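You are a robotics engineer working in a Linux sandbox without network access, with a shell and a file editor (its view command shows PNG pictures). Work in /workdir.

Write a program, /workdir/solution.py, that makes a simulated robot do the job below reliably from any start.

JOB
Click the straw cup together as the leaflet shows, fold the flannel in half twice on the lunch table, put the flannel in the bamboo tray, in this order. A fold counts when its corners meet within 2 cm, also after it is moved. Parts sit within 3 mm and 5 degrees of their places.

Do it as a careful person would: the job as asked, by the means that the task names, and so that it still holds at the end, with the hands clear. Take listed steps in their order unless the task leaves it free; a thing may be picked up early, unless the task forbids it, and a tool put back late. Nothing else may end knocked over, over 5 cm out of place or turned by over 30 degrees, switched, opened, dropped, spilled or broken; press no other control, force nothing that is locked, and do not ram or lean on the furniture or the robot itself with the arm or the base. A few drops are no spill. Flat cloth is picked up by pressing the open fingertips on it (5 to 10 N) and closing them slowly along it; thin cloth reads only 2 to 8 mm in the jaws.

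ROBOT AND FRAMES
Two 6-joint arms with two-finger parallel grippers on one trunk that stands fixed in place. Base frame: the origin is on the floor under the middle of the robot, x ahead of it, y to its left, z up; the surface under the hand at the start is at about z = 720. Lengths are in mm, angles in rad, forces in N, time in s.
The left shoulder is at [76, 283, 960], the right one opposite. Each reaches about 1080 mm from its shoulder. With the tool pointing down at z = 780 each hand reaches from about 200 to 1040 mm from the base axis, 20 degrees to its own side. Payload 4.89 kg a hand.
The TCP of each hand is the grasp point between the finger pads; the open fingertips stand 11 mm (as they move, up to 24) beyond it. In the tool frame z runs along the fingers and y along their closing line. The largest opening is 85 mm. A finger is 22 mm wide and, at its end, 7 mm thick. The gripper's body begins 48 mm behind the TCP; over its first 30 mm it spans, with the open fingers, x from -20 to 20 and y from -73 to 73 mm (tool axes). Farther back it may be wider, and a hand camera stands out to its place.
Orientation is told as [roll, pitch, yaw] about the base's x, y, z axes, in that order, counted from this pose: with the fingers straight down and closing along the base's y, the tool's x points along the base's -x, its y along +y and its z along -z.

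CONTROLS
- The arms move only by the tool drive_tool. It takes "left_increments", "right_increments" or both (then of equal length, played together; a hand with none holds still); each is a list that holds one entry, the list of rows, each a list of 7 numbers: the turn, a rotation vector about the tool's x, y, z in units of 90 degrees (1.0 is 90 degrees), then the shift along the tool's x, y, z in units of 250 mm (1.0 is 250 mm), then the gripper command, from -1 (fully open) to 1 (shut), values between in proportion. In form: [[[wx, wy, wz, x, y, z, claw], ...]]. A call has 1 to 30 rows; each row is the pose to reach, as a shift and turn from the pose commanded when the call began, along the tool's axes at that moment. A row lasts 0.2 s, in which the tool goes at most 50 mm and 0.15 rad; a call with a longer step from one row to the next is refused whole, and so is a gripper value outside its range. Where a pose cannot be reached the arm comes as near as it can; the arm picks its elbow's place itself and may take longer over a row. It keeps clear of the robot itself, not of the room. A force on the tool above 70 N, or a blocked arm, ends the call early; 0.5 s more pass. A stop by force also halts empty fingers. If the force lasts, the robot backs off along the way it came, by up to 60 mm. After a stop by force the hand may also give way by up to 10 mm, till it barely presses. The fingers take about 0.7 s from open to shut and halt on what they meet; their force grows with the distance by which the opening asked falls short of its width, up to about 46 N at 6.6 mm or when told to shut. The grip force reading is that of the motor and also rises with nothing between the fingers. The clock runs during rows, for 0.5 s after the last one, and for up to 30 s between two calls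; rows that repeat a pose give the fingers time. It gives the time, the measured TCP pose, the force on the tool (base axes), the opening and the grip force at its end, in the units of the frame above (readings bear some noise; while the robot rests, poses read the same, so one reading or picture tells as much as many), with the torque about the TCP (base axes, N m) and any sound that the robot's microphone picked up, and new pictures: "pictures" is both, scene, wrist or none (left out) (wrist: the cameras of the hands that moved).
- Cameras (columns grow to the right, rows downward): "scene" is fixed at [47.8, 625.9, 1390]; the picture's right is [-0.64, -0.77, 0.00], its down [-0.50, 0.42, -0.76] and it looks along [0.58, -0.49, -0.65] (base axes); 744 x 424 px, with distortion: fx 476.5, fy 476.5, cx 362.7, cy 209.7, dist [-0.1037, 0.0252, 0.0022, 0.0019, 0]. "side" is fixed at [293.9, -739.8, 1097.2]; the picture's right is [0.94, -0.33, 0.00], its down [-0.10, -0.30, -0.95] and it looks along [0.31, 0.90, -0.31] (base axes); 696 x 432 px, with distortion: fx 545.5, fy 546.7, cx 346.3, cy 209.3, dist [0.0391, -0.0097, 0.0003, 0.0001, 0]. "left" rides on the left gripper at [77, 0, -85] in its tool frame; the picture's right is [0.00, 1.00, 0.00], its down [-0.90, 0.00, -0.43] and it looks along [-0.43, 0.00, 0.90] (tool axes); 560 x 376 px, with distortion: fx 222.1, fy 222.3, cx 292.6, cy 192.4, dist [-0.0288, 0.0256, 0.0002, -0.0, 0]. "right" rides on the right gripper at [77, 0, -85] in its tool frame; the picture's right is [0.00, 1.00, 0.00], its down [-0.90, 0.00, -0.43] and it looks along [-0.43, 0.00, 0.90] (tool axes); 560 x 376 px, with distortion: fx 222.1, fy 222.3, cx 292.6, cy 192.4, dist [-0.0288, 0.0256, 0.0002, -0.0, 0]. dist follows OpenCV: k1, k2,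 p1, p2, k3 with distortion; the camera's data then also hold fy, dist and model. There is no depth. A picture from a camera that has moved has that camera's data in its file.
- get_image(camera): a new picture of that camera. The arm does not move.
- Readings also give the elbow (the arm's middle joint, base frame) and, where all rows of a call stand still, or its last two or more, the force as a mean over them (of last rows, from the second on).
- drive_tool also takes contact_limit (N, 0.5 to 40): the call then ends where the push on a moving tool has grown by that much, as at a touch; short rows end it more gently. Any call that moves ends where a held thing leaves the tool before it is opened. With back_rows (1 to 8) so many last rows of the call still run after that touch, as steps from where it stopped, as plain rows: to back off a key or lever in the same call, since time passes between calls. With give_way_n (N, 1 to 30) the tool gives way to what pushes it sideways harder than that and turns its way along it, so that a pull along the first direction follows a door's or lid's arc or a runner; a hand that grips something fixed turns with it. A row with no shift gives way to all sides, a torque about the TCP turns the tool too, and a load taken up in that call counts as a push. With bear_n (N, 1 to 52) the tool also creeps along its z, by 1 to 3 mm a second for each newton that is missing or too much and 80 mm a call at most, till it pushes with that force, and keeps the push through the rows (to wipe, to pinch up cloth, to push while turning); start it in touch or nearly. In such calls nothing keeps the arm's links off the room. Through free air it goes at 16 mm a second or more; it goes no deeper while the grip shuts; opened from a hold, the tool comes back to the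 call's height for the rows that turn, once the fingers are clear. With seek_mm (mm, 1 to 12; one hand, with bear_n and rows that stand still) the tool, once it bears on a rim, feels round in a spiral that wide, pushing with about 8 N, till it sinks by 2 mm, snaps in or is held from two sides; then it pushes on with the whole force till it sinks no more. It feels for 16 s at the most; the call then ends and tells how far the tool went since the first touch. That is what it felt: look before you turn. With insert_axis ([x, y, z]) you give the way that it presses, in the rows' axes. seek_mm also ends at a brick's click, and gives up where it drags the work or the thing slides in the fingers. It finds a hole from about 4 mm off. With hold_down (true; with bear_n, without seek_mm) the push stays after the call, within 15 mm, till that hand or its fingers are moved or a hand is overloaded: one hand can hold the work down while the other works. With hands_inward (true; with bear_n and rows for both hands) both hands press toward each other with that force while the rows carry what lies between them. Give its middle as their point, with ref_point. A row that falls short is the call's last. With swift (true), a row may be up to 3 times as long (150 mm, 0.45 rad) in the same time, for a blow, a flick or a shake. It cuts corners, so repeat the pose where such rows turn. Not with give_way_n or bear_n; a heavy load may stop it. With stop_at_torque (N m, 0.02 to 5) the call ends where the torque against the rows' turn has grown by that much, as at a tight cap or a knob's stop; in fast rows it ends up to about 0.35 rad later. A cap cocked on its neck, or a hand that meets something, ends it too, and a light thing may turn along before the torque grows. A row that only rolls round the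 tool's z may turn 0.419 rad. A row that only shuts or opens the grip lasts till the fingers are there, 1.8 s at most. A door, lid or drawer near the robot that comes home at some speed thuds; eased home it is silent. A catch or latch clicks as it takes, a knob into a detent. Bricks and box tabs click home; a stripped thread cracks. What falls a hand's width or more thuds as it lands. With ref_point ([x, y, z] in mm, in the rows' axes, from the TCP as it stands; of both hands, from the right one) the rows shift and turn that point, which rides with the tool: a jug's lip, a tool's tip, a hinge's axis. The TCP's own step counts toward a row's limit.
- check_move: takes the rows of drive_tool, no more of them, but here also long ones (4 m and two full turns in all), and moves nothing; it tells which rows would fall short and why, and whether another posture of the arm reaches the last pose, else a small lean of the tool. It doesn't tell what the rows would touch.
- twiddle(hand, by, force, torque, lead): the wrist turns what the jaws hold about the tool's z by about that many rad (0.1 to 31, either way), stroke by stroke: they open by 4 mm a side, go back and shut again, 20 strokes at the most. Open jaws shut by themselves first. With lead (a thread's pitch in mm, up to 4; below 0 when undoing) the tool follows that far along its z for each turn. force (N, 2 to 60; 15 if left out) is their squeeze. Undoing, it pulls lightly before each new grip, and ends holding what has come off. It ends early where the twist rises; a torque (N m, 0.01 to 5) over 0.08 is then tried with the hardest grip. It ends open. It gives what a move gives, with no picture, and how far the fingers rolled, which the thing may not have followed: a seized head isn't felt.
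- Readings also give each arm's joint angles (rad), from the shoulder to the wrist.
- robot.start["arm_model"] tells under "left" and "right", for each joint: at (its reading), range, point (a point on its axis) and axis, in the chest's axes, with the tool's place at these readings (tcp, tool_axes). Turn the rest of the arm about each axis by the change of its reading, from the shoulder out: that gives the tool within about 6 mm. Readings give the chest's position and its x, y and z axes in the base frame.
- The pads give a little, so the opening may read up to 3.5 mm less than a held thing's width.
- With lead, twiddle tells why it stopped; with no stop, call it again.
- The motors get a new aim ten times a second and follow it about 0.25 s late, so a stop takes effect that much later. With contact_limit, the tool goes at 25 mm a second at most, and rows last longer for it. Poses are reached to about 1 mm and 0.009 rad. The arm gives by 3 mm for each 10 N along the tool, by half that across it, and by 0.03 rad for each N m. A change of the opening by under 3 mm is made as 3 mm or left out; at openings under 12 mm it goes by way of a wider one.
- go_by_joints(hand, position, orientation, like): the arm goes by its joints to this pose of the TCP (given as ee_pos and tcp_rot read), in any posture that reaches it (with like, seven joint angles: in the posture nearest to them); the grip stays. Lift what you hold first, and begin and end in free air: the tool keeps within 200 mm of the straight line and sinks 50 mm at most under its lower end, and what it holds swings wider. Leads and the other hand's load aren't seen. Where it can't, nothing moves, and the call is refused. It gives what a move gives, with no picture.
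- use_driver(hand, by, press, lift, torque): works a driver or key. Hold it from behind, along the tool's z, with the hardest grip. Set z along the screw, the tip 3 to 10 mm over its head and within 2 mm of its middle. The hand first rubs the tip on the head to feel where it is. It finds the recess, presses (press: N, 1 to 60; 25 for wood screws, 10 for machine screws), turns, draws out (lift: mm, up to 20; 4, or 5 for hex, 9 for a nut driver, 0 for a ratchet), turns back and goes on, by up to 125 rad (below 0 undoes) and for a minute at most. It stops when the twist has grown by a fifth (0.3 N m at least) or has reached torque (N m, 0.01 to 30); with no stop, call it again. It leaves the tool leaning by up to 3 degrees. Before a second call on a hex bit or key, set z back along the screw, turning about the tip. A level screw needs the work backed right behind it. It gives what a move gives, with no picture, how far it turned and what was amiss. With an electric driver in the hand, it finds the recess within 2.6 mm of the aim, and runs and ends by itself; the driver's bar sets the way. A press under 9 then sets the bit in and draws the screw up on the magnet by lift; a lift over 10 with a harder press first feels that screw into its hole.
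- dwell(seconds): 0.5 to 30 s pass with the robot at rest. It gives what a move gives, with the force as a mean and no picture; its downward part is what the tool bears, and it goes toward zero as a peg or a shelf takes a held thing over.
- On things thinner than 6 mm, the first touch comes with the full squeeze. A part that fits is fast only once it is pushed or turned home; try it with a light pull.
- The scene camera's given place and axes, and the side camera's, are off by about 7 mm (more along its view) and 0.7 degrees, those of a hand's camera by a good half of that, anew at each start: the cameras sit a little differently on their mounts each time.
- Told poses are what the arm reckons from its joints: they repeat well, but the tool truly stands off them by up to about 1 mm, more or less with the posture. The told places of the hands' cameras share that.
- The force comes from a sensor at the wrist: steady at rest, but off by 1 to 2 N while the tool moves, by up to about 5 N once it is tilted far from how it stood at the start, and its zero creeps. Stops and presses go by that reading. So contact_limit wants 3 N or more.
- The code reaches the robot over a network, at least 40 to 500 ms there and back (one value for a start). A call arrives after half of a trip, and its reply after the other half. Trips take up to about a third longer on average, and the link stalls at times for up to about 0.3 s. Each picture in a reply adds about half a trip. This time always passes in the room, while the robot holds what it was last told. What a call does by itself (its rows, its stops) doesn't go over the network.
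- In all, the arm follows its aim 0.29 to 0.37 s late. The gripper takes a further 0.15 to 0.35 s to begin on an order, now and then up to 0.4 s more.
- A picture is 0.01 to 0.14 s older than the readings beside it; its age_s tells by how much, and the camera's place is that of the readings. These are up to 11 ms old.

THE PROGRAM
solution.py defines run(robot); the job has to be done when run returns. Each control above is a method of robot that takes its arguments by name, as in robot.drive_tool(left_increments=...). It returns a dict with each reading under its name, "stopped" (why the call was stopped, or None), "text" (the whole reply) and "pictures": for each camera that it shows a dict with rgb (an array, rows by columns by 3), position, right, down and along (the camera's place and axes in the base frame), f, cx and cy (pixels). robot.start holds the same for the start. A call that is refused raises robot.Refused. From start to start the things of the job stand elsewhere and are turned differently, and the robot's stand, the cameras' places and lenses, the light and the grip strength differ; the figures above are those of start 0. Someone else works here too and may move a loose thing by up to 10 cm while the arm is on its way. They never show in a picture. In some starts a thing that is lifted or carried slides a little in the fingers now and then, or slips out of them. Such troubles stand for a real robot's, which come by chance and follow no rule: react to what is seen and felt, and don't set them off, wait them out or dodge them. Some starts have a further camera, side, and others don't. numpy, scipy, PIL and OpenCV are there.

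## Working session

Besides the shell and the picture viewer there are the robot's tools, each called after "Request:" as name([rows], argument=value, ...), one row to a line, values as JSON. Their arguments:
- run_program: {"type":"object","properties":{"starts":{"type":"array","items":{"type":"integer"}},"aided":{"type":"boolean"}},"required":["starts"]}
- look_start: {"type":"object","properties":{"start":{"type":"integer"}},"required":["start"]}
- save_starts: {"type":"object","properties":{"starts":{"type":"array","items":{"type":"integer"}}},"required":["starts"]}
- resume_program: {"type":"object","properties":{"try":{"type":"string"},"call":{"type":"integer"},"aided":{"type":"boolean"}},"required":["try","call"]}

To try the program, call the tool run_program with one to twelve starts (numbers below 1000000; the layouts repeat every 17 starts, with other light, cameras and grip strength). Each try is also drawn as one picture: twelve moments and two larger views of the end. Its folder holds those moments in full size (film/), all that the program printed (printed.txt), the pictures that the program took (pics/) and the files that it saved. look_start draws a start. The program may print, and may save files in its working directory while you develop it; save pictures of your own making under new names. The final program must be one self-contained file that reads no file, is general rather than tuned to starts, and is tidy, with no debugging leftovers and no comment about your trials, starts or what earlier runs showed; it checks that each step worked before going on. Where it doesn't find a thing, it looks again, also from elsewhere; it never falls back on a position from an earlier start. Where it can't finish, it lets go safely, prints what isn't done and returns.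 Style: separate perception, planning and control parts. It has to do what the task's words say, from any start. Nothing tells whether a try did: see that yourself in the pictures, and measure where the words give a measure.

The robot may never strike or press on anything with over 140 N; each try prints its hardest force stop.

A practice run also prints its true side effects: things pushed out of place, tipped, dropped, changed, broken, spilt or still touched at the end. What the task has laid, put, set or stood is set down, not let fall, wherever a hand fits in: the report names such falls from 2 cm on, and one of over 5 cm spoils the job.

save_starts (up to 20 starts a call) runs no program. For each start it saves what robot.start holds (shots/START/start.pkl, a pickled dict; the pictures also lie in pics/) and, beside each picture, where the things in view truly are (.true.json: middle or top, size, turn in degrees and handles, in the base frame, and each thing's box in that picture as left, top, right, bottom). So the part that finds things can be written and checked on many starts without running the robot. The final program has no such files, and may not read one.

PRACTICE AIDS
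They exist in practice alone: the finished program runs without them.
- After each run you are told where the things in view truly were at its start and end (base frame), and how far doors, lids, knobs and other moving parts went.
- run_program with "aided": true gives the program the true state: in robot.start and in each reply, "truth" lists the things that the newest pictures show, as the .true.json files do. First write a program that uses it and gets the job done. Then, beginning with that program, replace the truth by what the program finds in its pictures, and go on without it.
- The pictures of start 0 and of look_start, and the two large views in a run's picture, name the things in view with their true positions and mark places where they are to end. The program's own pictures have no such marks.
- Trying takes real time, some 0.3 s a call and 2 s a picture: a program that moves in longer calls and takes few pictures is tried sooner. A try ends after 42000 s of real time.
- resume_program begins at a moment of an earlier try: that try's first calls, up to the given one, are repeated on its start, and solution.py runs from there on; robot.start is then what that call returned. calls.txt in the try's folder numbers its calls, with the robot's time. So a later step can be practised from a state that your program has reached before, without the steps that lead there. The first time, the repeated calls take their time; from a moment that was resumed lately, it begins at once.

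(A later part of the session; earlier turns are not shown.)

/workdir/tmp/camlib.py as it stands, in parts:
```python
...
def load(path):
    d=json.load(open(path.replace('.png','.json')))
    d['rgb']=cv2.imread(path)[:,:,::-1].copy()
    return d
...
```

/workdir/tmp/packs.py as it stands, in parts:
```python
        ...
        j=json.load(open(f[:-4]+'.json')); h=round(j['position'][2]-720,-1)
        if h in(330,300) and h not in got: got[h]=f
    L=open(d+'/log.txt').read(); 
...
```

View /workdir/tmp/m.png

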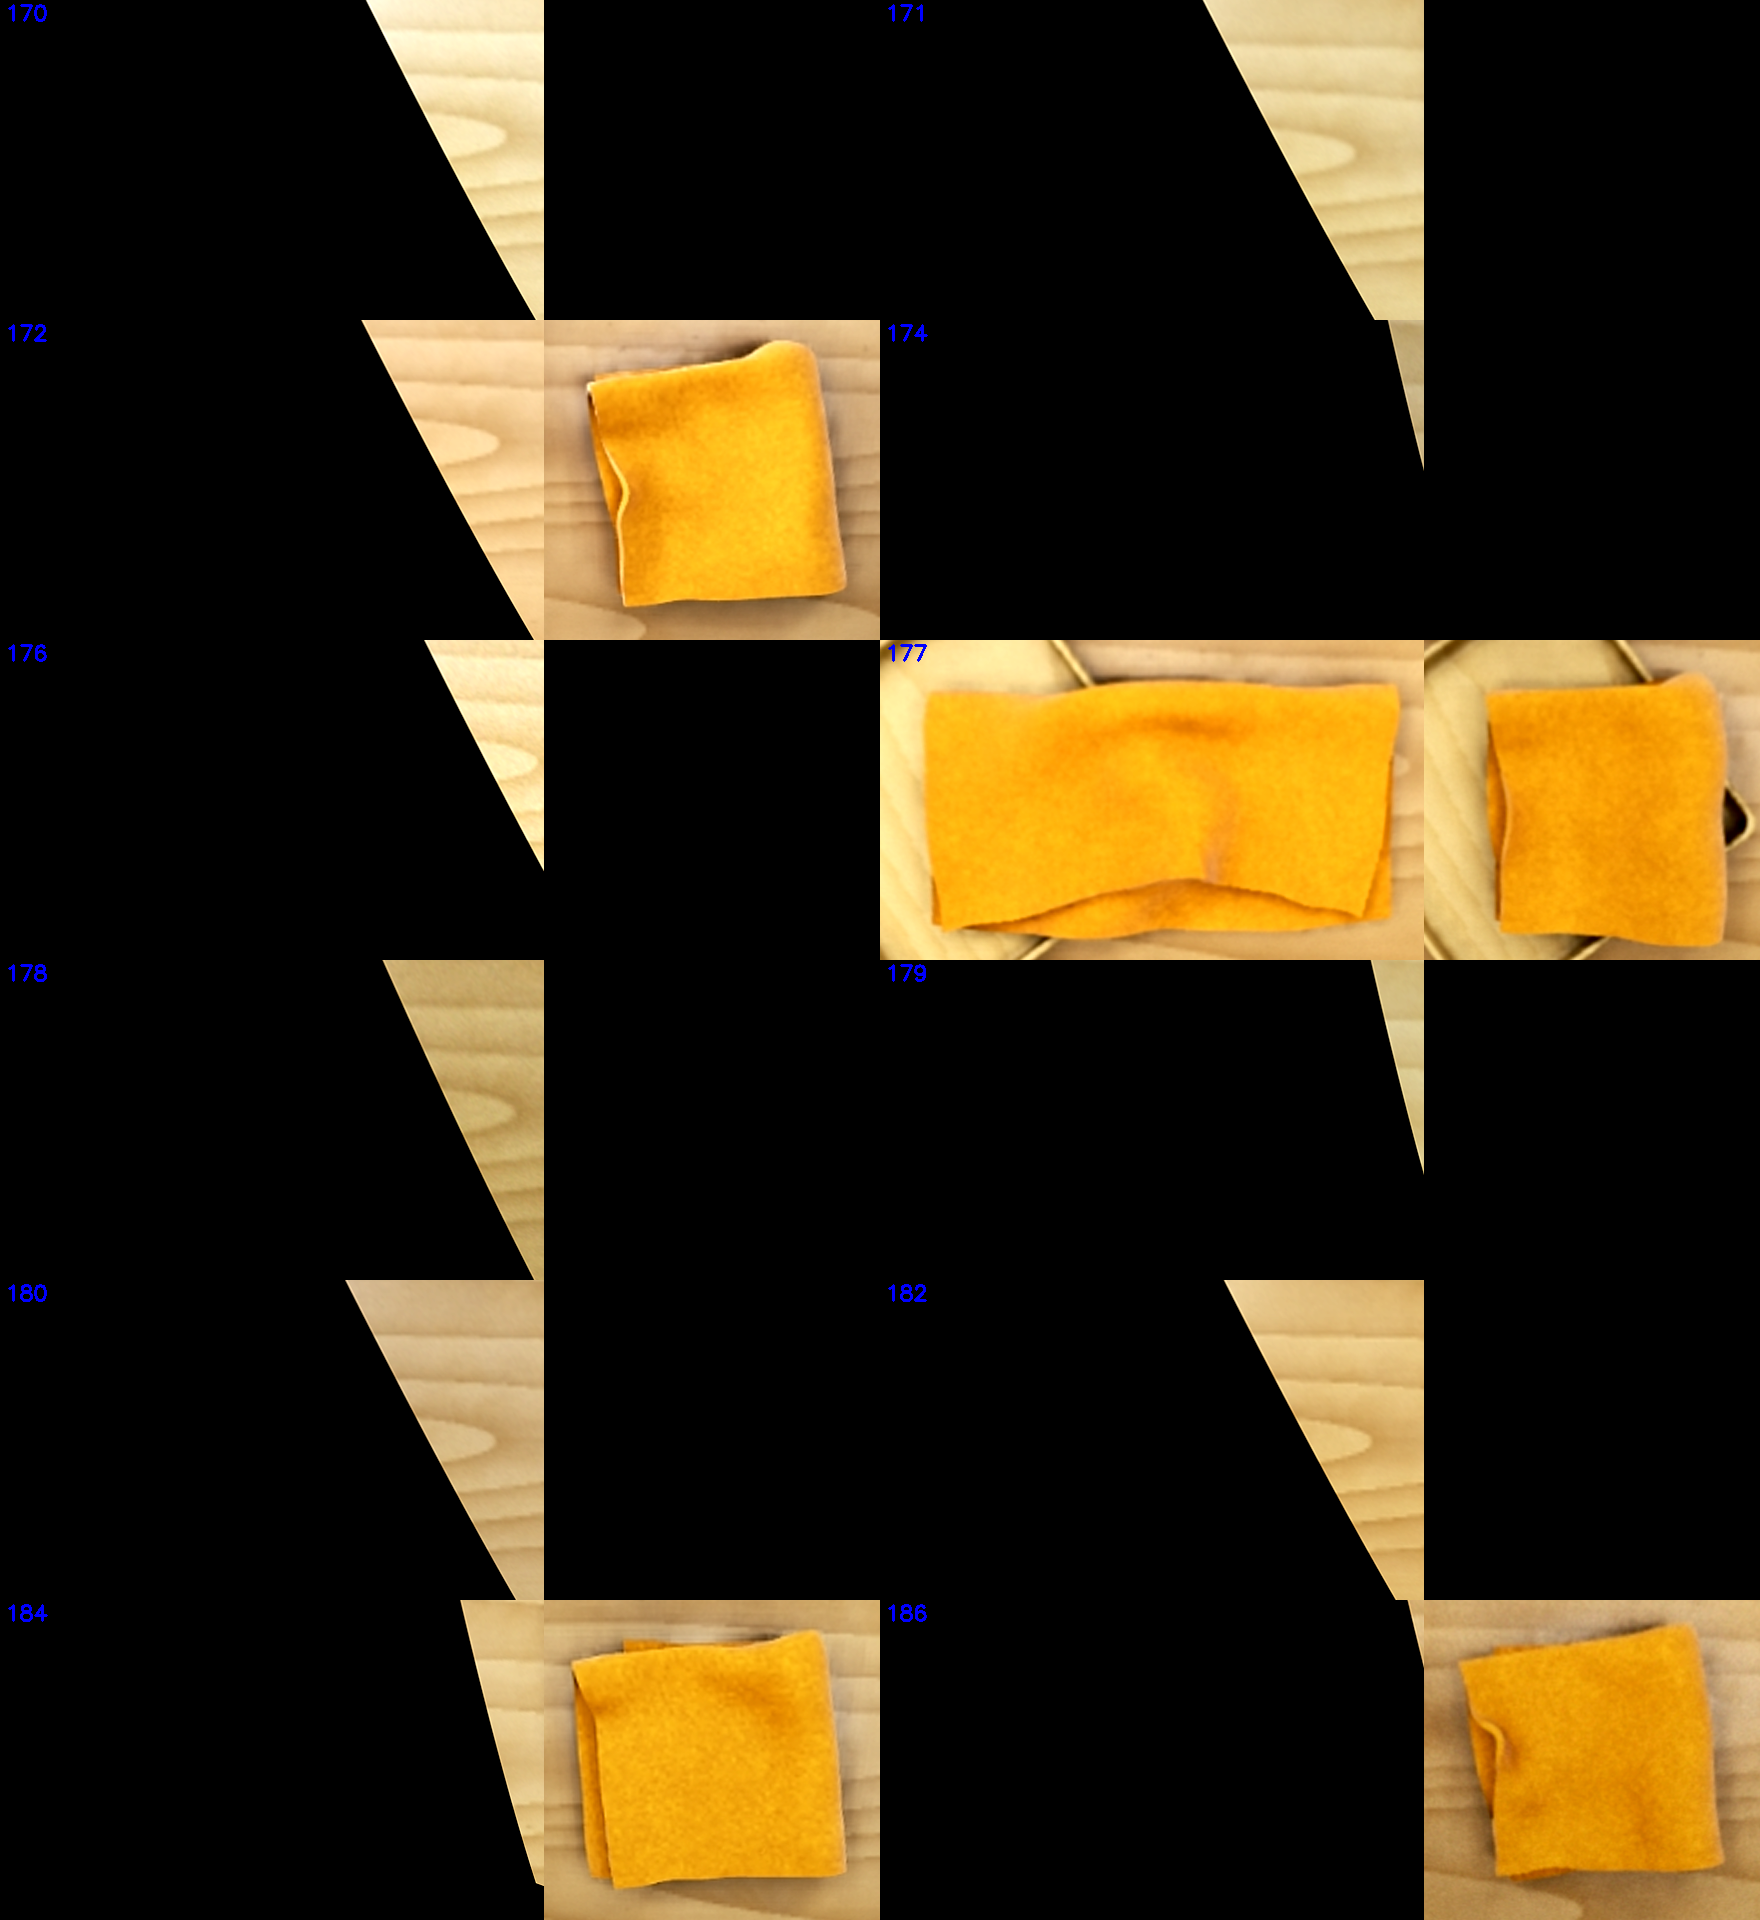

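```bash
cd /workdir; python3 - <<'E'
s=open('tmp/packs.py').read()
s=s.replace("if h in(330,300) and h not in got: got[h]=f","if j['position'][1]>-200 and (h==330 and 300 not in got or h==300 and 330 in got and 300 not in got) and int(f.split('/')[-1][:3])>flat: got[h]=f")
s=s.replace("got={}\n","got={}\n    flat=max(int(f.split('/')[-1][:3]) for f in pics if json.load(open(f[:-4]+'.json'))['position'][2]>1120)\n")
open('tmp/packs.py','w').write(s)
E
python3 tmp/packs.py 030
```

```text
(no output)
```

View /workdir/tmp/m.png

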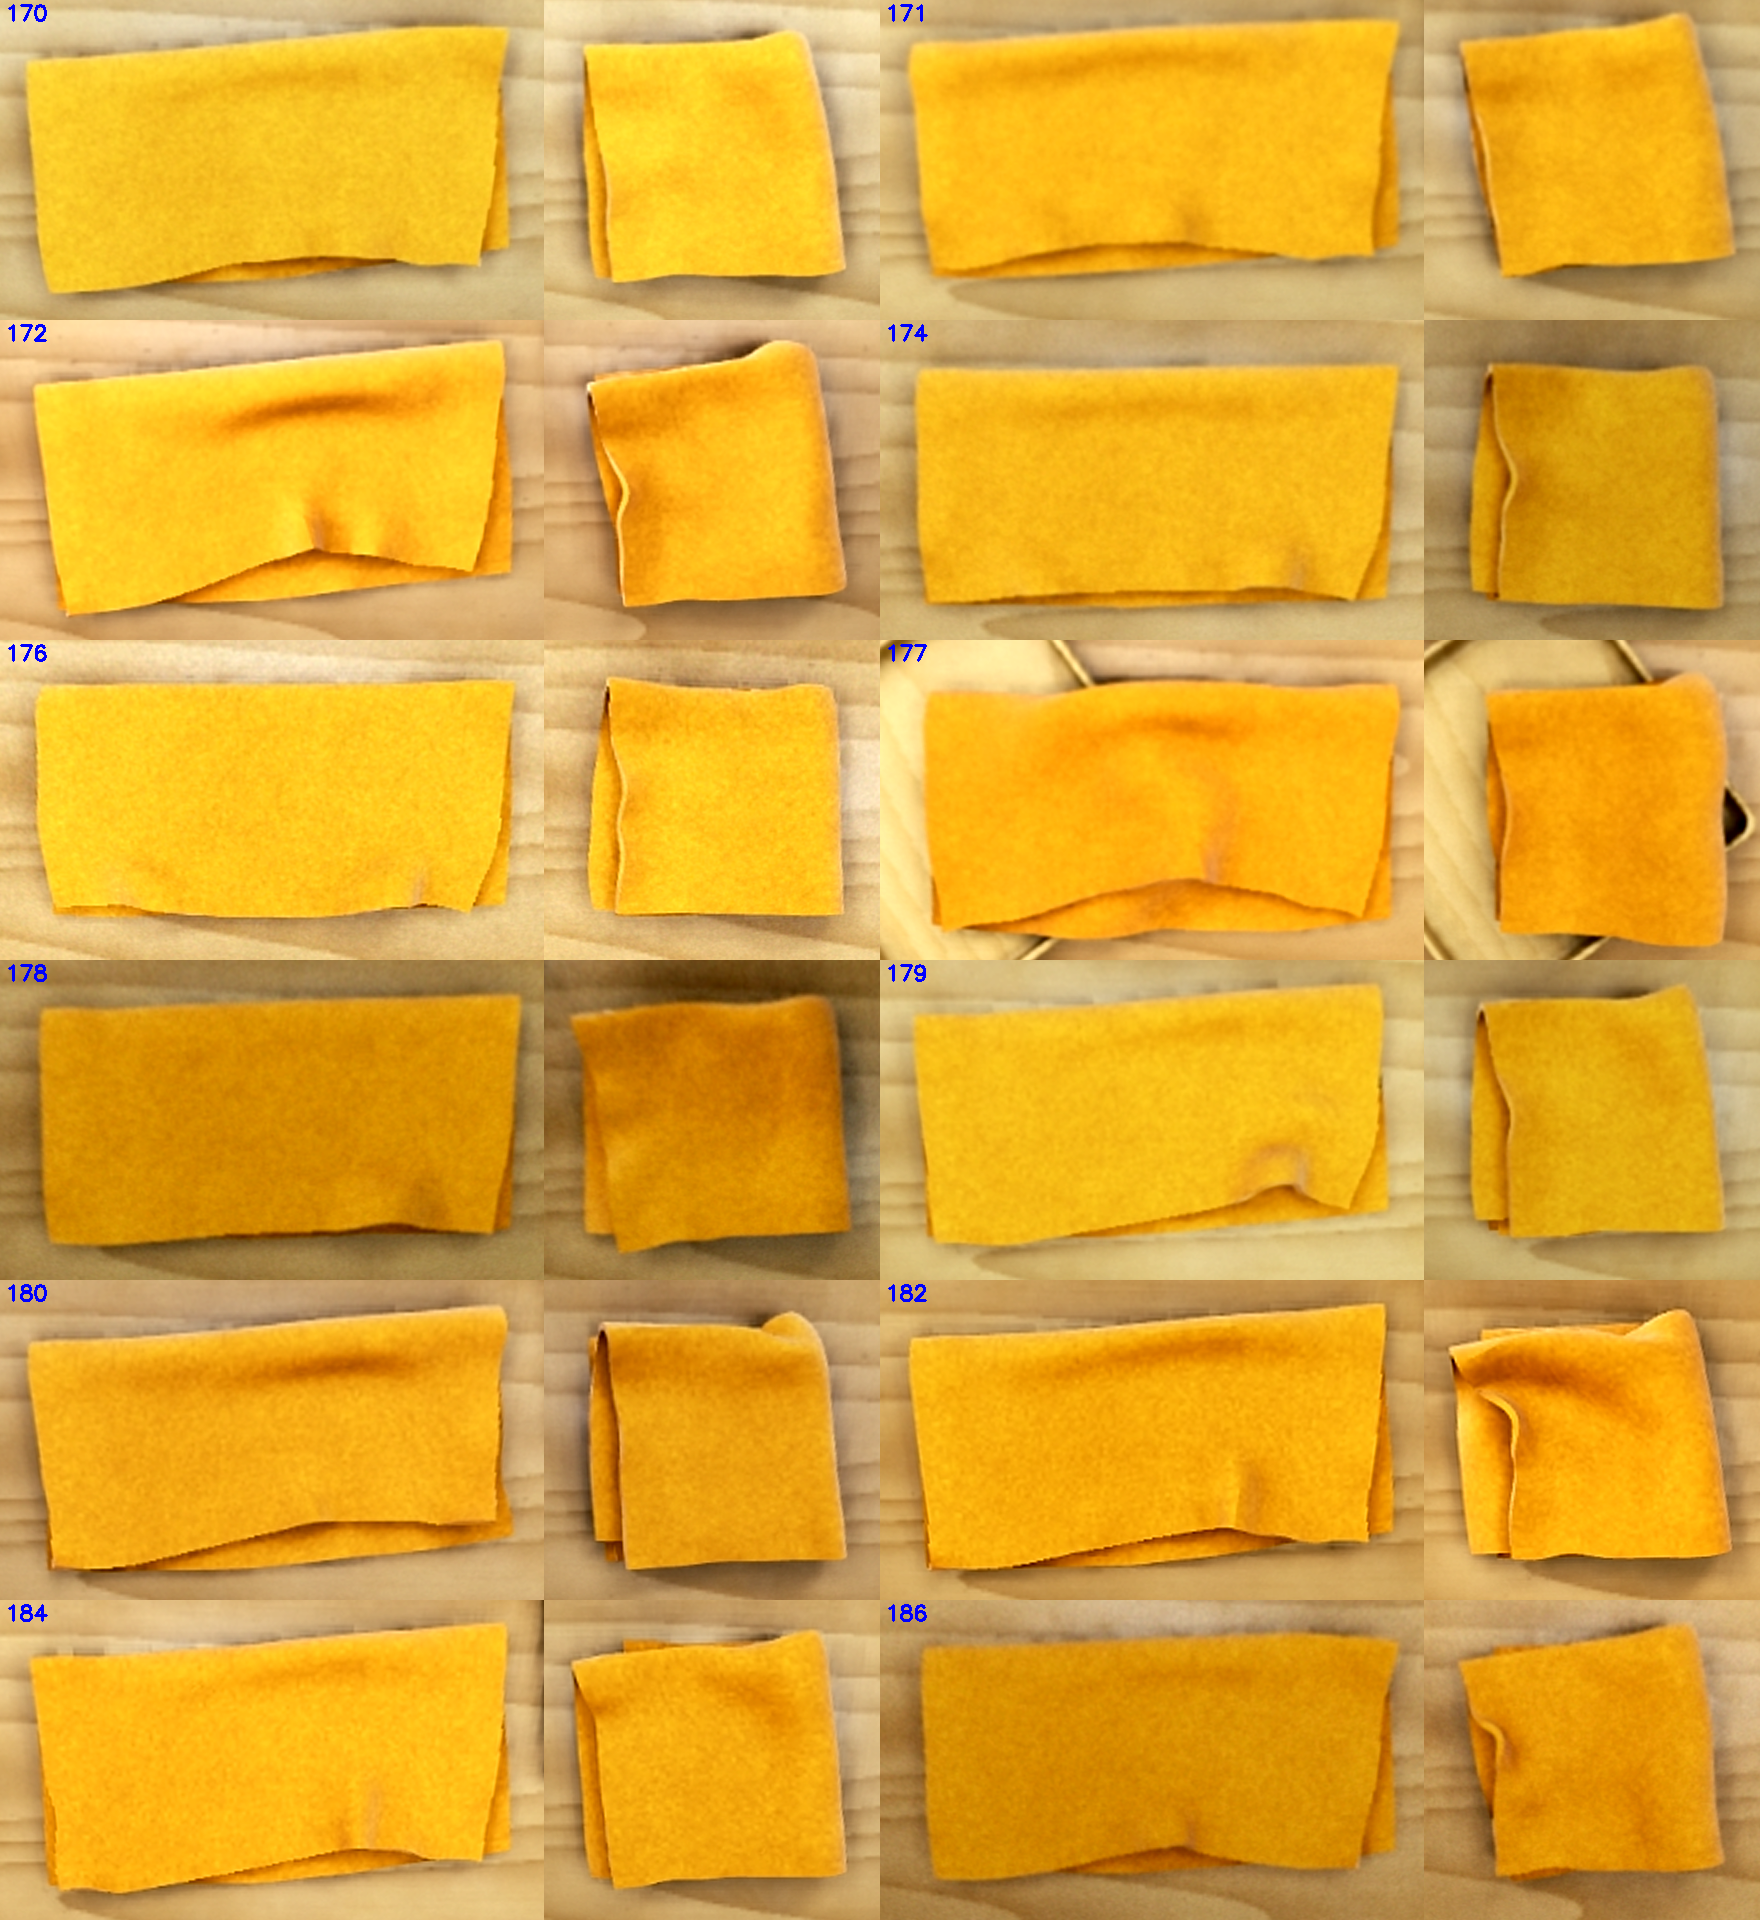

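```bash
cd /workdir; awk '/^>> lay_out/{n++} n>=1' runs/030_start177/log.txt | grep -v "^   [0-9.]* [lr] n\|find_flannel\|^>> observe" | cut -c1-210 | head -64; ls runs/030_start177/pics/*.png | tail -32 | sed 's/.*\///' | tr '\n' ' '
```

```text
>> lay_out
<< observe  Patch(whole True area 0.322 c [648.0, 52.0] hd 6.5 sides [97.0, 266.0, 36.0, 262.0] rag 87 corners [[522.0, 58.0], [533.0, -38.0], [788.0, 39.0], [783.0, 75.0]])
   CLOTH seen [[523.0, 43.0, 9.0], [632.0, -13.0, 3.0], [795.0, 11.0, 4.0], [627.0, 156.0, 8.0]] open 0.34 top 56.0 c [646.0, 39.0] max 274
>> corners_to_lift
>> slide left [647.6, 52.4, 0.0] [578.0, -112.2, 0.0] -45.00
<< observe  Patch(whole True area 0.338 c [586.0, -109.0] hd -24.5 sides [81.0, 236.0, 161.0, 209.0] rag 45 corners [[471.0, -36.0], [466.0, -116.0], [678.0, -220.0], [678.0, -59.0]])
   CLOTH seen [[484.0, -41.0, 3.0], [518.0, -141.0, 3.0], [670.0, -234.0, 5.0], [630.0, -3.0, 4.0]] open 0.36 top 53.0 c [570.0, -117.0] max 268
<< corners_to_lift  (Tip([668.0, -235.0] 102 f22), Tip([628.0, -8.0] -114 f9))
>> pinch . 9
>> feel_heights right .
<< feel_heights  (9.75, -0.26)
<< pinch  9.75
>> pinch . 9
>> feel_heights left .
<< feel_heights  (4.15, -0.36)
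<< pinch  4.15
>> lies_neatly 0
<< observe  Patch(whole True area 0.819 c [652.0, -95.0] hd -3.8 sides [252.0, 281.0, 236.0, 303.0] rag 30 corners [[499.0, 36.0], [510.0, -216.0], [791.0, -220.0], [801.0, 15.0]])
   CLOTH seen [[506.0, 34.0, 3.0], [590.0, -179.0, 3.0], [792.0, -238.0, 15.0], [797.0, 5.0, 10.0]] open 0.81 top 30.0 c [657.0, -110.0] max 395
<< lies_neatly  False
>> lay_out
<< observe  Patch(whole True area 0.806 c [652.0, -97.0] hd -3.6 sides [250.0, 278.0, 234.0, 300.0] rag 31 corners [[500.0, 32.0], [511.0, -217.0], [789.0, -221.0], [800.0, 13.0]])
   CLOTH seen [[506.0, 34.0, 3.0], [590.0, -179.0, 3.0], [792.0, -238.0, 15.0], [797.0, 5.0, 10.0]] open 0.81 top 30.0 c [657.0, -110.0] max 395
>> corners_to_lift
>> slide left [652.4, -97.0, 0.0] [578.0, -112.2, 0.0] -45.00
<< observe  Patch(whole True area 0.713 c [587.0, -111.0] hd -27.0 sides [260.0, 248.0, 200.0, 302.0] rag 29 corners [[513.0, 78.0], [426.0, -167.0], [652.0, -270.0], [757.0, -99.0]])
   CLOTH seen [[518.0, 65.0, 3.0], [514.0, -167.0, 3.0], [662.0, -280.0, 20.0], [753.0, -101.0, 10.0]] open 0.72 top 34.0 c [587.0, -128.0] max 374
>> slide left [587.3, -111.3, 0.0] [578.0, -112.2, 0.0] -45.00
<< observe  Patch(whole True area 0.671 c [579.0, -110.0] hd 36.5 sides [256.0, 168.0, 300.0, 269.0] rag 35 corners [[411.0, -114.0], [607.0, -279.0], [729.0, -165.0], [580.0, 95.0]])
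   CLOTH seen [[583.0, 76.0, 3.0], [493.0, -139.0, 3.0], [608.0, -282.0, 22.0], [730.0, -171.0, 11.0]] open 0.68 top 36.0 c [575.0, -126.0] max 359
<< corners_to_lift  (Tip([730.0, -172.0] 167 f16), Tip([583.0, 71.0] -98 f7))
>> pinch . 9
>> feel_heights right .
<< feel_heights  (3.85, -0.76)
<< pinch  3.85
>> pinch . 9
>> feel_heights left .
<< feel_heights  (14.85, 15.18)
<< pinch  14.85
!! lay_out: the flannel is not between the fingers
>> let_go
>> let_go
>> lies_neatly 0
<< observe  Patch(whole True area 0.262 c [539.0, -244.0] hd -17.4 sides [115.0, 110.0, 270.0, 195.0] rag 60 corners [[473.0, -205.0], [466.0, -321.0], [568.0, -359.0], [636.0, -98.0]])
   CLOTH seen [[573.0, -141.0, 3.0], [511.0, -217.0, 3.0], [596.0, -285.0, 11.0], [481.0, -213.0, 31.0]] open 0.28 top 57.0 c [538.0, -249.0] max 146
<< lies_neatly  False
>> lay_out
<< observe  Patch(whole True area 0.262 c [540.0, -247.0] hd -16.0 sides [119.0, 110.0, 259.0, 186.0] rag 52 corners [[474.0, -207.0], [466.0, -326.0], [571.0, -359.0], [631.0, -107.0]])
   CLOTH seen [[573.0, -141.0, 3.0], [511.0, -217.0, 3.0], [596.0, -285.0, 11.0], [481.0, -213.0, 31.0]] open 0.28 top 57.0 c [538.0, -249.0] max 146
>> corners_to_lift
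>> slide left [540.0, -246.8, 0.0] [578.0, -112.2, 0.0] 20.52
<< observe  Patch(whole True area 0.244 c [569.0, -133.0] hd -14.0 sides [137.0, 110.0, 226.0, 143.0] rag 28 corners [[504.0, -75.0], [505.0, -211.0], [612.0, -240.0], [633.0, -15.0]])
   CLOTH seen [[579.0, -69.0, 3.0], [541.0, -102.0, 3.0], [633.0, -170.0, 3.0], [509.0, -97.0, 28.0]] open 0.26 top 55.0 c [569.0, -135.0] max 144
<< corners_to_lift  (Tip([521.0, -217.0] 52 f45), Tip([614.0, -35.0] -124 f20))
>> pinch . 9
>> feel_heights right .
<< feel_heights  (17.55, -0.27)
<< pinch  17.55
>> pinch . 9
>> feel_heights left .
<< feel_heights  (16.55, 13.33)
<< pinch  16.55
>> lies_neatly 0
<< observe  Patch(whole True area 0.502 c [735.0, -147.0] hd 8.5 sides [115.0, 253.0, 390.0, 216.0] rag 62 corners [[642.0, -102.0], [619.0, -214.0], [850.0, -318.0], [779.0, 66.0]])
275_left.png 276_left.png 301_right.png 303_left.png 308_left.png 309_left.png 315_left.png 316_left.png 347_right.png 348_right.png 350_left.png 355_left.png 380_right.png 382_left.png 387_left.png 393_left.png 417_right.png 419_left.png 444_right.png 461_right.png 474_right.png 476_left.png 477_left.png 478_left.png 497_left.png 498_left.png 499_left.png 500_left.png 501_left.png 502_left.png 503_left.png 504_left.png 
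```

```bash
cd /workdir; wc -l src/*.py; cat src/a_head.py src/f_clothplan.py
```

```text
  224 src/a_head.py
   98 src/b_view.py
  288 src/c_parts.py
  157 src/d_table.py
  226 src/e_plan.py
  171 src/f_clothplan.py
  218 src/g_control.py
  379 src/h_cup.py
  207 src/i_flannel.py
   23 src/j_run.py
 1991 total
"""Assemble the straw cup, fold the flannel twice and put it in the bamboo tray.

Lengths are in mm and angles in degrees. x and y are those of the robot's base;
z is the height above the table top.
"""
import re
from collections import namedtuple
from contextlib import suppress
from dataclasses import dataclass, replace
from functools import partial
from itertools import combinations, product

import cv2
import numpy as np
from scipy.ndimage import map_coordinates
from scipy.optimize import least_squares
from scipy.spatial.transform import Rotation

# ---------------------------------------------------------------------------
# What is known of the robot and the things
# ---------------------------------------------------------------------------

TABLE_HEIGHT = 720.0
WIDE_OPEN = 85.0
CAMERA_PLACE = np.array([77.0, 0.0, -85.0])     # in the tool frame
SHOULDER_LEVEL, WRIST_LENGTH, WRIST_REACH = 240.0, 242.0, 897.0
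GIVE = .3                                       # mm for each N along the tool
TRAVEL_LEVEL = 215.0

BOARD_SIDES, BOARD_THICKNESS = (165.0, 230.0), 8.0
HANDLE_MIDDLE, HANDLE_TOP = 55.0, 72.0
STAND_TOP = 45.0
CLICK_FORCE, SEATING_FORCE, SIDEWAYS_FORCE = 52.0, 22.0, 14.0

TRAY_SIDE, TRAY_RIM = 204.0, 18.0
CLOTH_SIDE = 292.0
FOUR_LAYERS = 9.5                               # the least that they read in the jaws
CORNER_FLAP, FIRST_FLAP, SECOND_FLAP, SCOOP_DEPTH = 52.0, 40.0, 53.0, 81.0  # cloth taken between the fingers
# Where a fold sets its corner down, toward the robot and to the left of the corner below. The right one of the
# first fold stays short, because the second fold takes that layer round the inner, shorter way.
FIRST_FOLD_AIM = {1: (-2.0, 0.0), -1: (5.0, 20.0)}
SECOND_FOLD_AIM = (-2.0, 2.0)
PINNING_LEAN, CARRYING_LEAN = -12.0, -10.0
ASTRAY = 23.0                                   # how far off the middle of the free strip the flat cloth may lie
CARRYING_HEIGHT = 120.0                         # at which the hanging packet clears the tray's rim

X, Y, Z = np.eye(3)


@dataclass(frozen=True)
class Kind:
    """A round part of the cup."""
    name: str
    section: tuple      # closed outline (radius, height), outer wall first
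    creases: tuple      # corners of the section that show as edges from above
    colours: tuple      # ranges: least and most hue, least and most saturation
    seat: float         # height of its foot in the finished cup
    entry: float        # height of its foot where it starts to engage
    grip_at: float      # height of the fingertips above its foot
    grip_width: float
    opening: float      # jaws before the grip
    hidden: float = 0   # height below which something else usually covers it
    clicks: bool = False
    contrast: tuple = None      # for a pale part: the mix of red, green and blue in which it stands out
    coloured: float = 0         # height below which its upright wall takes on the table's colour

    @property
    def height(self):
        return max(h for _, h in self.section)

    @property
    def radius(self):
        return max(r for r, _ in self.section)


HOLDER = Kind('holder', ((0, 0), (34, 0), (34, 46), (30.5, 46), (30.5, 8), (0, 8)), (2, 3),
              ((150, 186, .2, 1),), seat=0, entry=0, grip_at=44, grip_width=6, opening=44, hidden=14)
LINER = Kind('liner', ((0, 0), (30, 0), (30, 90), (27.5, 90), (27.5, 3), (0, 3)), (2, 3),
             ((0, 360, 0, .27),), seat=8, entry=46, grip_at=66, grip_width=60, opening=82, hidden=56,
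             contrast=(0, 0, 1), coloured=89)
BAND = Kind('band', ((30.5, 0), (33.5, 0), (33.5, 14), (30.5, 14)), (),
            ((250, 320, .16, 1),), seat=46, entry=98, grip_at=3, grip_width=67, opening=85)
LID = Kind('lid', ((4.5, 0), (33, 0), (33, 14), (11, 14), (11, 28), (4.5, 28)), (5,),
           ((45, 66, .45, 1), (41, 66, .6, 1), (38, 66, .78, 1)),
           seat=89, entry=98, grip_at=15.5, grip_width=22, opening=48, clicks=True)
STRAW = Kind('straw', ((0, 0), (4, 0), (4, 100), (8, 100), (8, 114), (4, 114), (4, 124), (0, 124)), (),
             ((186, 225, .2, 1),), seat=17, entry=117, grip_at=101, grip_width=16, opening=38, hidden=42,
             contrast=(-1, 0, 1), coloured=100)
MOUTHPIECE = Kind('mouthpiece', ((0, 0), (7.4, 0), (7.4, 16), (4.5, 30), (0, 30)), (),
                  ((322, 368, .2, 1),), seat=131, entry=141, grip_at=2.5, grip_width=15, opening=38, clicks=True)
COVER = Kind('cover', ((0, 0), (14.5, 0), (14.5, 65), (12, 68), (0, 68)), (),
             ((68, 125, .25, 1),), seat=101, entry=117, grip_at=40, grip_width=29, opening=52, clicks=True)
PARTS = (LINER, BAND, LID, STRAW, MOUTHPIECE, COVER)    # in the leaflet's order


class Trouble(Exception):
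    """A step cannot be finished."""


# ---------------------------------------------------------------------------
# Geometry
# ---------------------------------------------------------------------------

def unit(v):
    v = np.asarray(v, float)
    return v / np.maximum(np.linalg.norm(v, axis=-1, keepdims=True), 1e-9)


def distance(a, b):
    """Distance as seen from above."""
    return float(np.hypot(a[0] - b[0], a[1] - b[1]))


def at(point, z):
    return np.array([point[0], point[1], z], float)


def heading(v):
    return float(np.degrees(np.arctan2(v[1], v[0])))


def towards(angle):
    return np.array([np.cos(np.radians(angle)), np.sin(np.radians(angle)), 0.0])


def wrap(angle, period=360):
    return (angle + period / 2) % period - period / 2


def turn(axis, angle):
    return Rotation.from_rotvec(unit(axis) * np.radians(angle)).as_matrix()


def angle_between(a, b):
    return float(np.degrees(np.arccos(np.clip(unit(a) @ unit(b), -1, 1))))


def frame_on(axis):
    """Axes (as columns) whose third is the given one."""
    first = unit(np.cross(Y if abs(axis[1]) < .9 else X, axis))
    return np.column_stack([first, np.cross(axis, first), axis])


def pointing_down(yaw):
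    """Tool axes with the fingers down; the camera is on the side of -towards(yaw)."""
    return turn(Z, yaw) @ np.diag([-1.0, 1.0, -1.0])


def leaned(axes, side, angle):
    """The tool axes with the wrist leaned toward a side."""
    return turn(np.cross(Z, side), angle) @ axes


def finger_reach(gap):
    """How far the fingertips stand beyond the TCP at this opening."""
    return 24 - 57.15 * (1 - np.sqrt(1 - (gap / 114.3 - .103) ** 2))


def hand_boxes(gap):
    """Boxes (low corner, high corner) in the tool frame that cover camera, body, knuckles and fingers."""
    half, tip = gap / 2, finger_reach(gap)
    boxes = [((35, -28, -125), (105, 28, -72)),
             ((-40, -64, -170), (40, 64, -78)),
             ((-20, -half - 31, -78), (20, half + 31, -48))]
    for low, high, width, start, end in ((0, 9, 11, tip - 22, tip), (0, 15, 12, tip - 40, tip - 22),
                                         (0, 31, 20, -48, tip - 40)):
        boxes += [((-width, half + low, start), (width, half + high, end)),
                  ((-width, -half - high, start), (width, -half - low, end))]
    return np.array(boxes, float)


def box_corners(boxes):
    return boxes[:, :1] + np.array(list(product((0, 1), repeat=3))) * (boxes[:, 1:] - boxes[:, :1])


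@dataclass(frozen=True)
class Body:
    """A part at a place: the middle of its foot and the direction of its axis."""
    kind: Kind
    foot: np.ndarray
    axis: np.ndarray

    def point(self, height):
        return self.foot + self.axis * height

    @property
    def middle(self):
        return self.point(self.kind.height / 2)

    @property
    def tilt(self):
        return angle_between(self.axis, Z)

    @property
    def lying(self):
        return self.tilt > 40

    @property
    def lowest_seen(self):
        """Its height from which on nothing is likely to cover it."""
        return 0 if self.lying else self.kind.hidden

    def surface(self, spacing=5.0, lowest=0.0):
        """Points spread over its walls."""
        rings, section = [], np.array(self.kind.section, float)
        for a, b in zip(section, np.roll(section, -1, 0)):
            count = int(np.ceil(np.linalg.norm(b - a) / spacing))
            for r, h in a + np.outer((np.arange(count) + .5) / count, b - a):
                if h >= lowest:
                    t = np.linspace(0, 2 * np.pi, max(6, int(2 * np.pi * r / spacing)), endpoint=False)
                    rings.append(np.column_stack([r * np.cos(t), r * np.sin(t), np.full(len(t), h)]))
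        return self.foot + np.vstack(rings) @ frame_on(self.axis).T

    def coloured_surface(self, spacing, lowest):
        return self.surface(spacing, lowest if self.lying else max(lowest, self.kind.coloured))

    def carried(self, origin, axes):
        """The body, given in a frame, in the coordinates that the frame is given in."""
        return Body(self.kind, origin + axes @ self.foot, axes @ self.axis)

    def seen_from(self, origin, axes):
        return Body(self.kind, (self.foot - origin) @ axes, self.axis @ axes)


# ---------------------------------------------------------------------------
# Planning: the flannel
# ---------------------------------------------------------------------------

def fingertips_at(place, axes, gap, side=None):
    """The pose that puts the middle of the fingertips, or the pad of the finger on one side, at a place."""
    if side is not None:
        place = place - axes[:, 1] * np.sign(axes[:, 1] @ side) * gap / 2
    return Way(place - axes[:, 2] * finger_reach(gap), axes)


@dataclass
class Pinch:
    """Open fingers for the cloth: the inner one pins it at a spot, the outer one turns its edge up."""
    spot: np.ndarray
    outward: np.ndarray
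    yaw: float
    opening: float
    thickness: float    # by how much the inner finger is likely to stand higher
    lean: float = 30.0  # the most that the wrist leans

    def turned(self, angle):
        return replace(self, outward=turn(Z, angle) @ self.outward, yaw=self.yaw + angle)

    def leaning(self, place, lean, gap):
        """The hand with the inner fingertip at a place and the wrist leaned outward."""
        return fingertips_at(place, leaned(pointing_down(self.yaw), self.outward, lean), gap, -self.outward)

    def pose(self, inner, outer, gap):
        """The hand with its fingertips at these heights, as far as a moderate lean allows."""
        lean = np.degrees(np.arcsin(np.clip((inner - outer) / (gap + 7), -1, 1))).clip(-self.lean, self.lean)
        return self.leaning(at(self.spot, inner), lean, gap)

    def closing(self, inner, outer):
        """Rows that shut the fingers with their tips kept at these heights.

        They go slowly, so that the inner one stays on its spot however much they lag behind the arm.
        """
        steps = int(self.opening / 3.2)
        asked = np.repeat(np.linspace(self.opening, 0, steps + 1), 2)
        actual = self.opening * (1 - (np.arange(len(asked)) - 1.5) / (2 * steps))
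        return [self.pose(inner, outer, gap)._replace(opening=order)
                for order, gap in zip(asked, actual.clip(min(self.thickness, 11), self.opening))]

    def opening_up(self, place, lean, gap, opening):
        """Rows that open the fingers with the inner one kept at a place."""
        asked = list(np.linspace(gap + 4, opening, 5)) + [opening] * 2
        return [self.leaning(place + .05 * i * Z, lean, actual)._replace(opening=order)
                for i, (order, actual) in enumerate(zip(asked, [gap] + asked))]

    def letting_go(self, place):
        """The ways that leave the cloth at a place."""
        return (self.opening_up(place, CARRYING_LEAN, 12, 70)
                + [self.leaning(place + 50 * Z, CARRYING_LEAN, 70)])


def corner_pinch(tips, centre, side, base):
    """Along the diagonal of the right (side -1) or left (1) one of two corners.

    Of the two ways to hold the hand, it takes the one that leaves the corner untwisted when the cloth is laid.
    """
    tip = tips[side > 0]
    inward = unit(tip.inward + unit(centre - tip.place))
    hem_is_far = np.cross(tips[1].place - tips[0].place, centre - tips[0].place)[2] > 0
    yaw = heading(inward) + 90 * side * (1 if hem_is_far else -1)
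    if abs(wrap(yaw - heading(tip.place - base))) > 155:
        yaw += 180
    return Pinch(tip.place + CORNER_FLAP * inward, -inward, yaw, CORNER_FLAP + 22, thickness=5)


def laying_ways(scene, y, side):
    """One hand's way to lower the hanging cloth past the table's edge and draw it flat onto the top.

    side is 1 for the left hand and -1 for the right one.
    """
    course = ((-20, 330, 90, 0), (-20, 210, 90, 0), (75, 180, 80, 0), (195, 100, 65, 0),
              (280, 65, 50, 0), (340, 58, 45, 0), (328, 34, 45, 8))
    return [Way(np.array([scene.edge + ahead, y - side * slack, z]), pointing_down(-side * yaw))
            for ahead, z, yaw, slack in course]


def smoothing_ways(held, side):
    """From the end of the laying: the fingers open, and the inner one strokes the corner out flat."""
    outward = towards(45 * side)
    return ([Way(held.place + (8 + i) * outward, None, 24) for i in range(3)]
            + [Way(held.place + away * outward + up * Z) for away, up in ((20, -2.5), (55, -2.5), (60, 90))])


class Fold:
    """One hand's part in a fold that brings a place on the cloth's edge to a goal.

    The fingers take a flap there, at a slant to the fold's direction. At the goal the rear finger pins the
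    cloth while the front one lets the flap drop; then the rear one brushes over it.
    """

    def __init__(self, start, goal, flap, slant, thickness, wanted_yaw):
        outward, self.onward = towards(heading(start - goal) + slant), towards(heading(goal - start) - slant)
        self.pinch = Pinch(start - flap * outward, outward, nearest_yaw(outward, wanted_yaw), flap + 12, thickness, 7)
        self.end = at(goal - flap * self.onward, 3 + 1.5 * thickness)
        self.flap, self.spin = flap, -2 * slant

    def over(self):
        """The arch to just above the goal."""
        pinch, ways = self.pinch, []
        for t in np.linspace(0, 1, 9)[1:]:
            place = pinch.spot + (self.end - pinch.spot) * (1 - np.cos(np.pi * t)) / 2
            z = self.end[2] + 20 - 8 * t + 53 * np.sin(np.pi * t)
            lean = (1 - t) * pinch.lean - t * PINNING_LEAN
            ways.append(pinch.turned(self.spin * t).leaning(at(place, z), lean, pinch.thickness))
        return ways

    def out(self):
        """Pin, open slowly, brush and rise."""
        gap, wide = self.pinch.thickness, self.flap + 12
        hand, pin = replace(self.pinch.turned(self.spin), outward=self.onward), self.end - gap * self.onward
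        asked = np.r_[0, 0, 0, np.arange(gap + 3.5, wide, 3.5), wide, wide]
        lift = np.r_[6, 2, np.zeros(len(asked) - 2)]
        rows = [hand.leaning(pin + z * Z, PINNING_LEAN, max(actual, gap))._replace(opening=order)
                for order, actual, z in zip(asked, np.r_[0, asked], lift)]
        return rows + [hand.leaning(pin + away * self.flap * self.onward + up * Z, PINNING_LEAN, wide)
                       for away, up in ((0, 11 + 1.2 * gap), (.9, 13 + 1.2 * gap), (.9, 90))]


def aimed(corners, place, aim):
    """A place shifted by an aim: toward the robot and to the left, along the cloth's sides."""
    leftward = unit(corners[0] - corners[1])
    return place + aim[0] * np.cross(Z, leftward) + aim[1] * leftward


def first_fold(corners, side):
    """For the left (side 1) or the right (-1) hand: the far hem goes onto the near one."""
    near, far = (corners[0], corners[3]) if side > 0 else (corners[1], corners[2])
    return Fold(far, aimed(corners, near, FIRST_FOLD_AIM[side]), FIRST_FLAP, side * 45, 4, -70 * side)


def second_fold(corners):
    """The strip's right end goes onto its left end."""
    left, right = (aimed(corners, corner, (-50, 0)) for corner in corners[:2])
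    return Fold(right, aimed(corners, left, SECOND_FOLD_AIM), SECOND_FLAP, 0, 8, 0)


def corner_scoop(patch, facing):
    """The scoop along the packet's diagonal at the corner where the flannel's four corners meet."""
    outward = towards(facing + wrap(patch.heading + 45 - facing, 90))
    reach = patch.border @ outward
    tip = patch.border[reach > reach.max() - 16].mean(0)
    spot = tip + (reach.max() - tip @ outward - SCOOP_DEPTH) * outward
    return Pinch(spot, outward, nearest_yaw(outward, 0), WIDE_OPEN, thickness=18)


def lies_in(patch, tray):
    return np.abs((patch.border - tray.centre) @ turn(Z, tray.heading))[:, :2].max() < TRAY_SIDE / 2 + 15


def drag_to_tray(scoop, z, packet_centre, tray):
    """The way that draws the packet, corner first, into the tray; the way out; the corner's heading then."""
    start, facing = at(scoop.spot, 0), heading(scoop.outward)
    course = heading(tray.centre - packet_centre)
    arrival = course + wrap(tray.heading + 45 - course, 90)
    end = at(tray.centre, 0) + turn(Z, arrival - facing) @ (start - packet_centre)
    lead = distance(start, end) / 2.5
    knots = np.array([start, start + lead * towards((course + facing) / 2), end - lead * towards(arrival), end])
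    drag = []
    for t in np.linspace(0, 1, 13)[1:]:
        place = np.array([(1 - t) ** 3, 3 * (1 - t) ** 2 * t, 3 * (1 - t) * t ** 2, t ** 3]) @ knots
        lift = min(CARRYING_HEIGHT, 25 + 1.5 * distance(place, start), 9 + distance(place, end))
        turned = scoop.turned(wrap(arrival - facing) * min(1, 1.25 * t))
        drag.append(turned.leaning(at(place, z + lift), CARRYING_LEAN, 16))
    return drag, turned.letting_go(at(end, z + 9)), arrival
```

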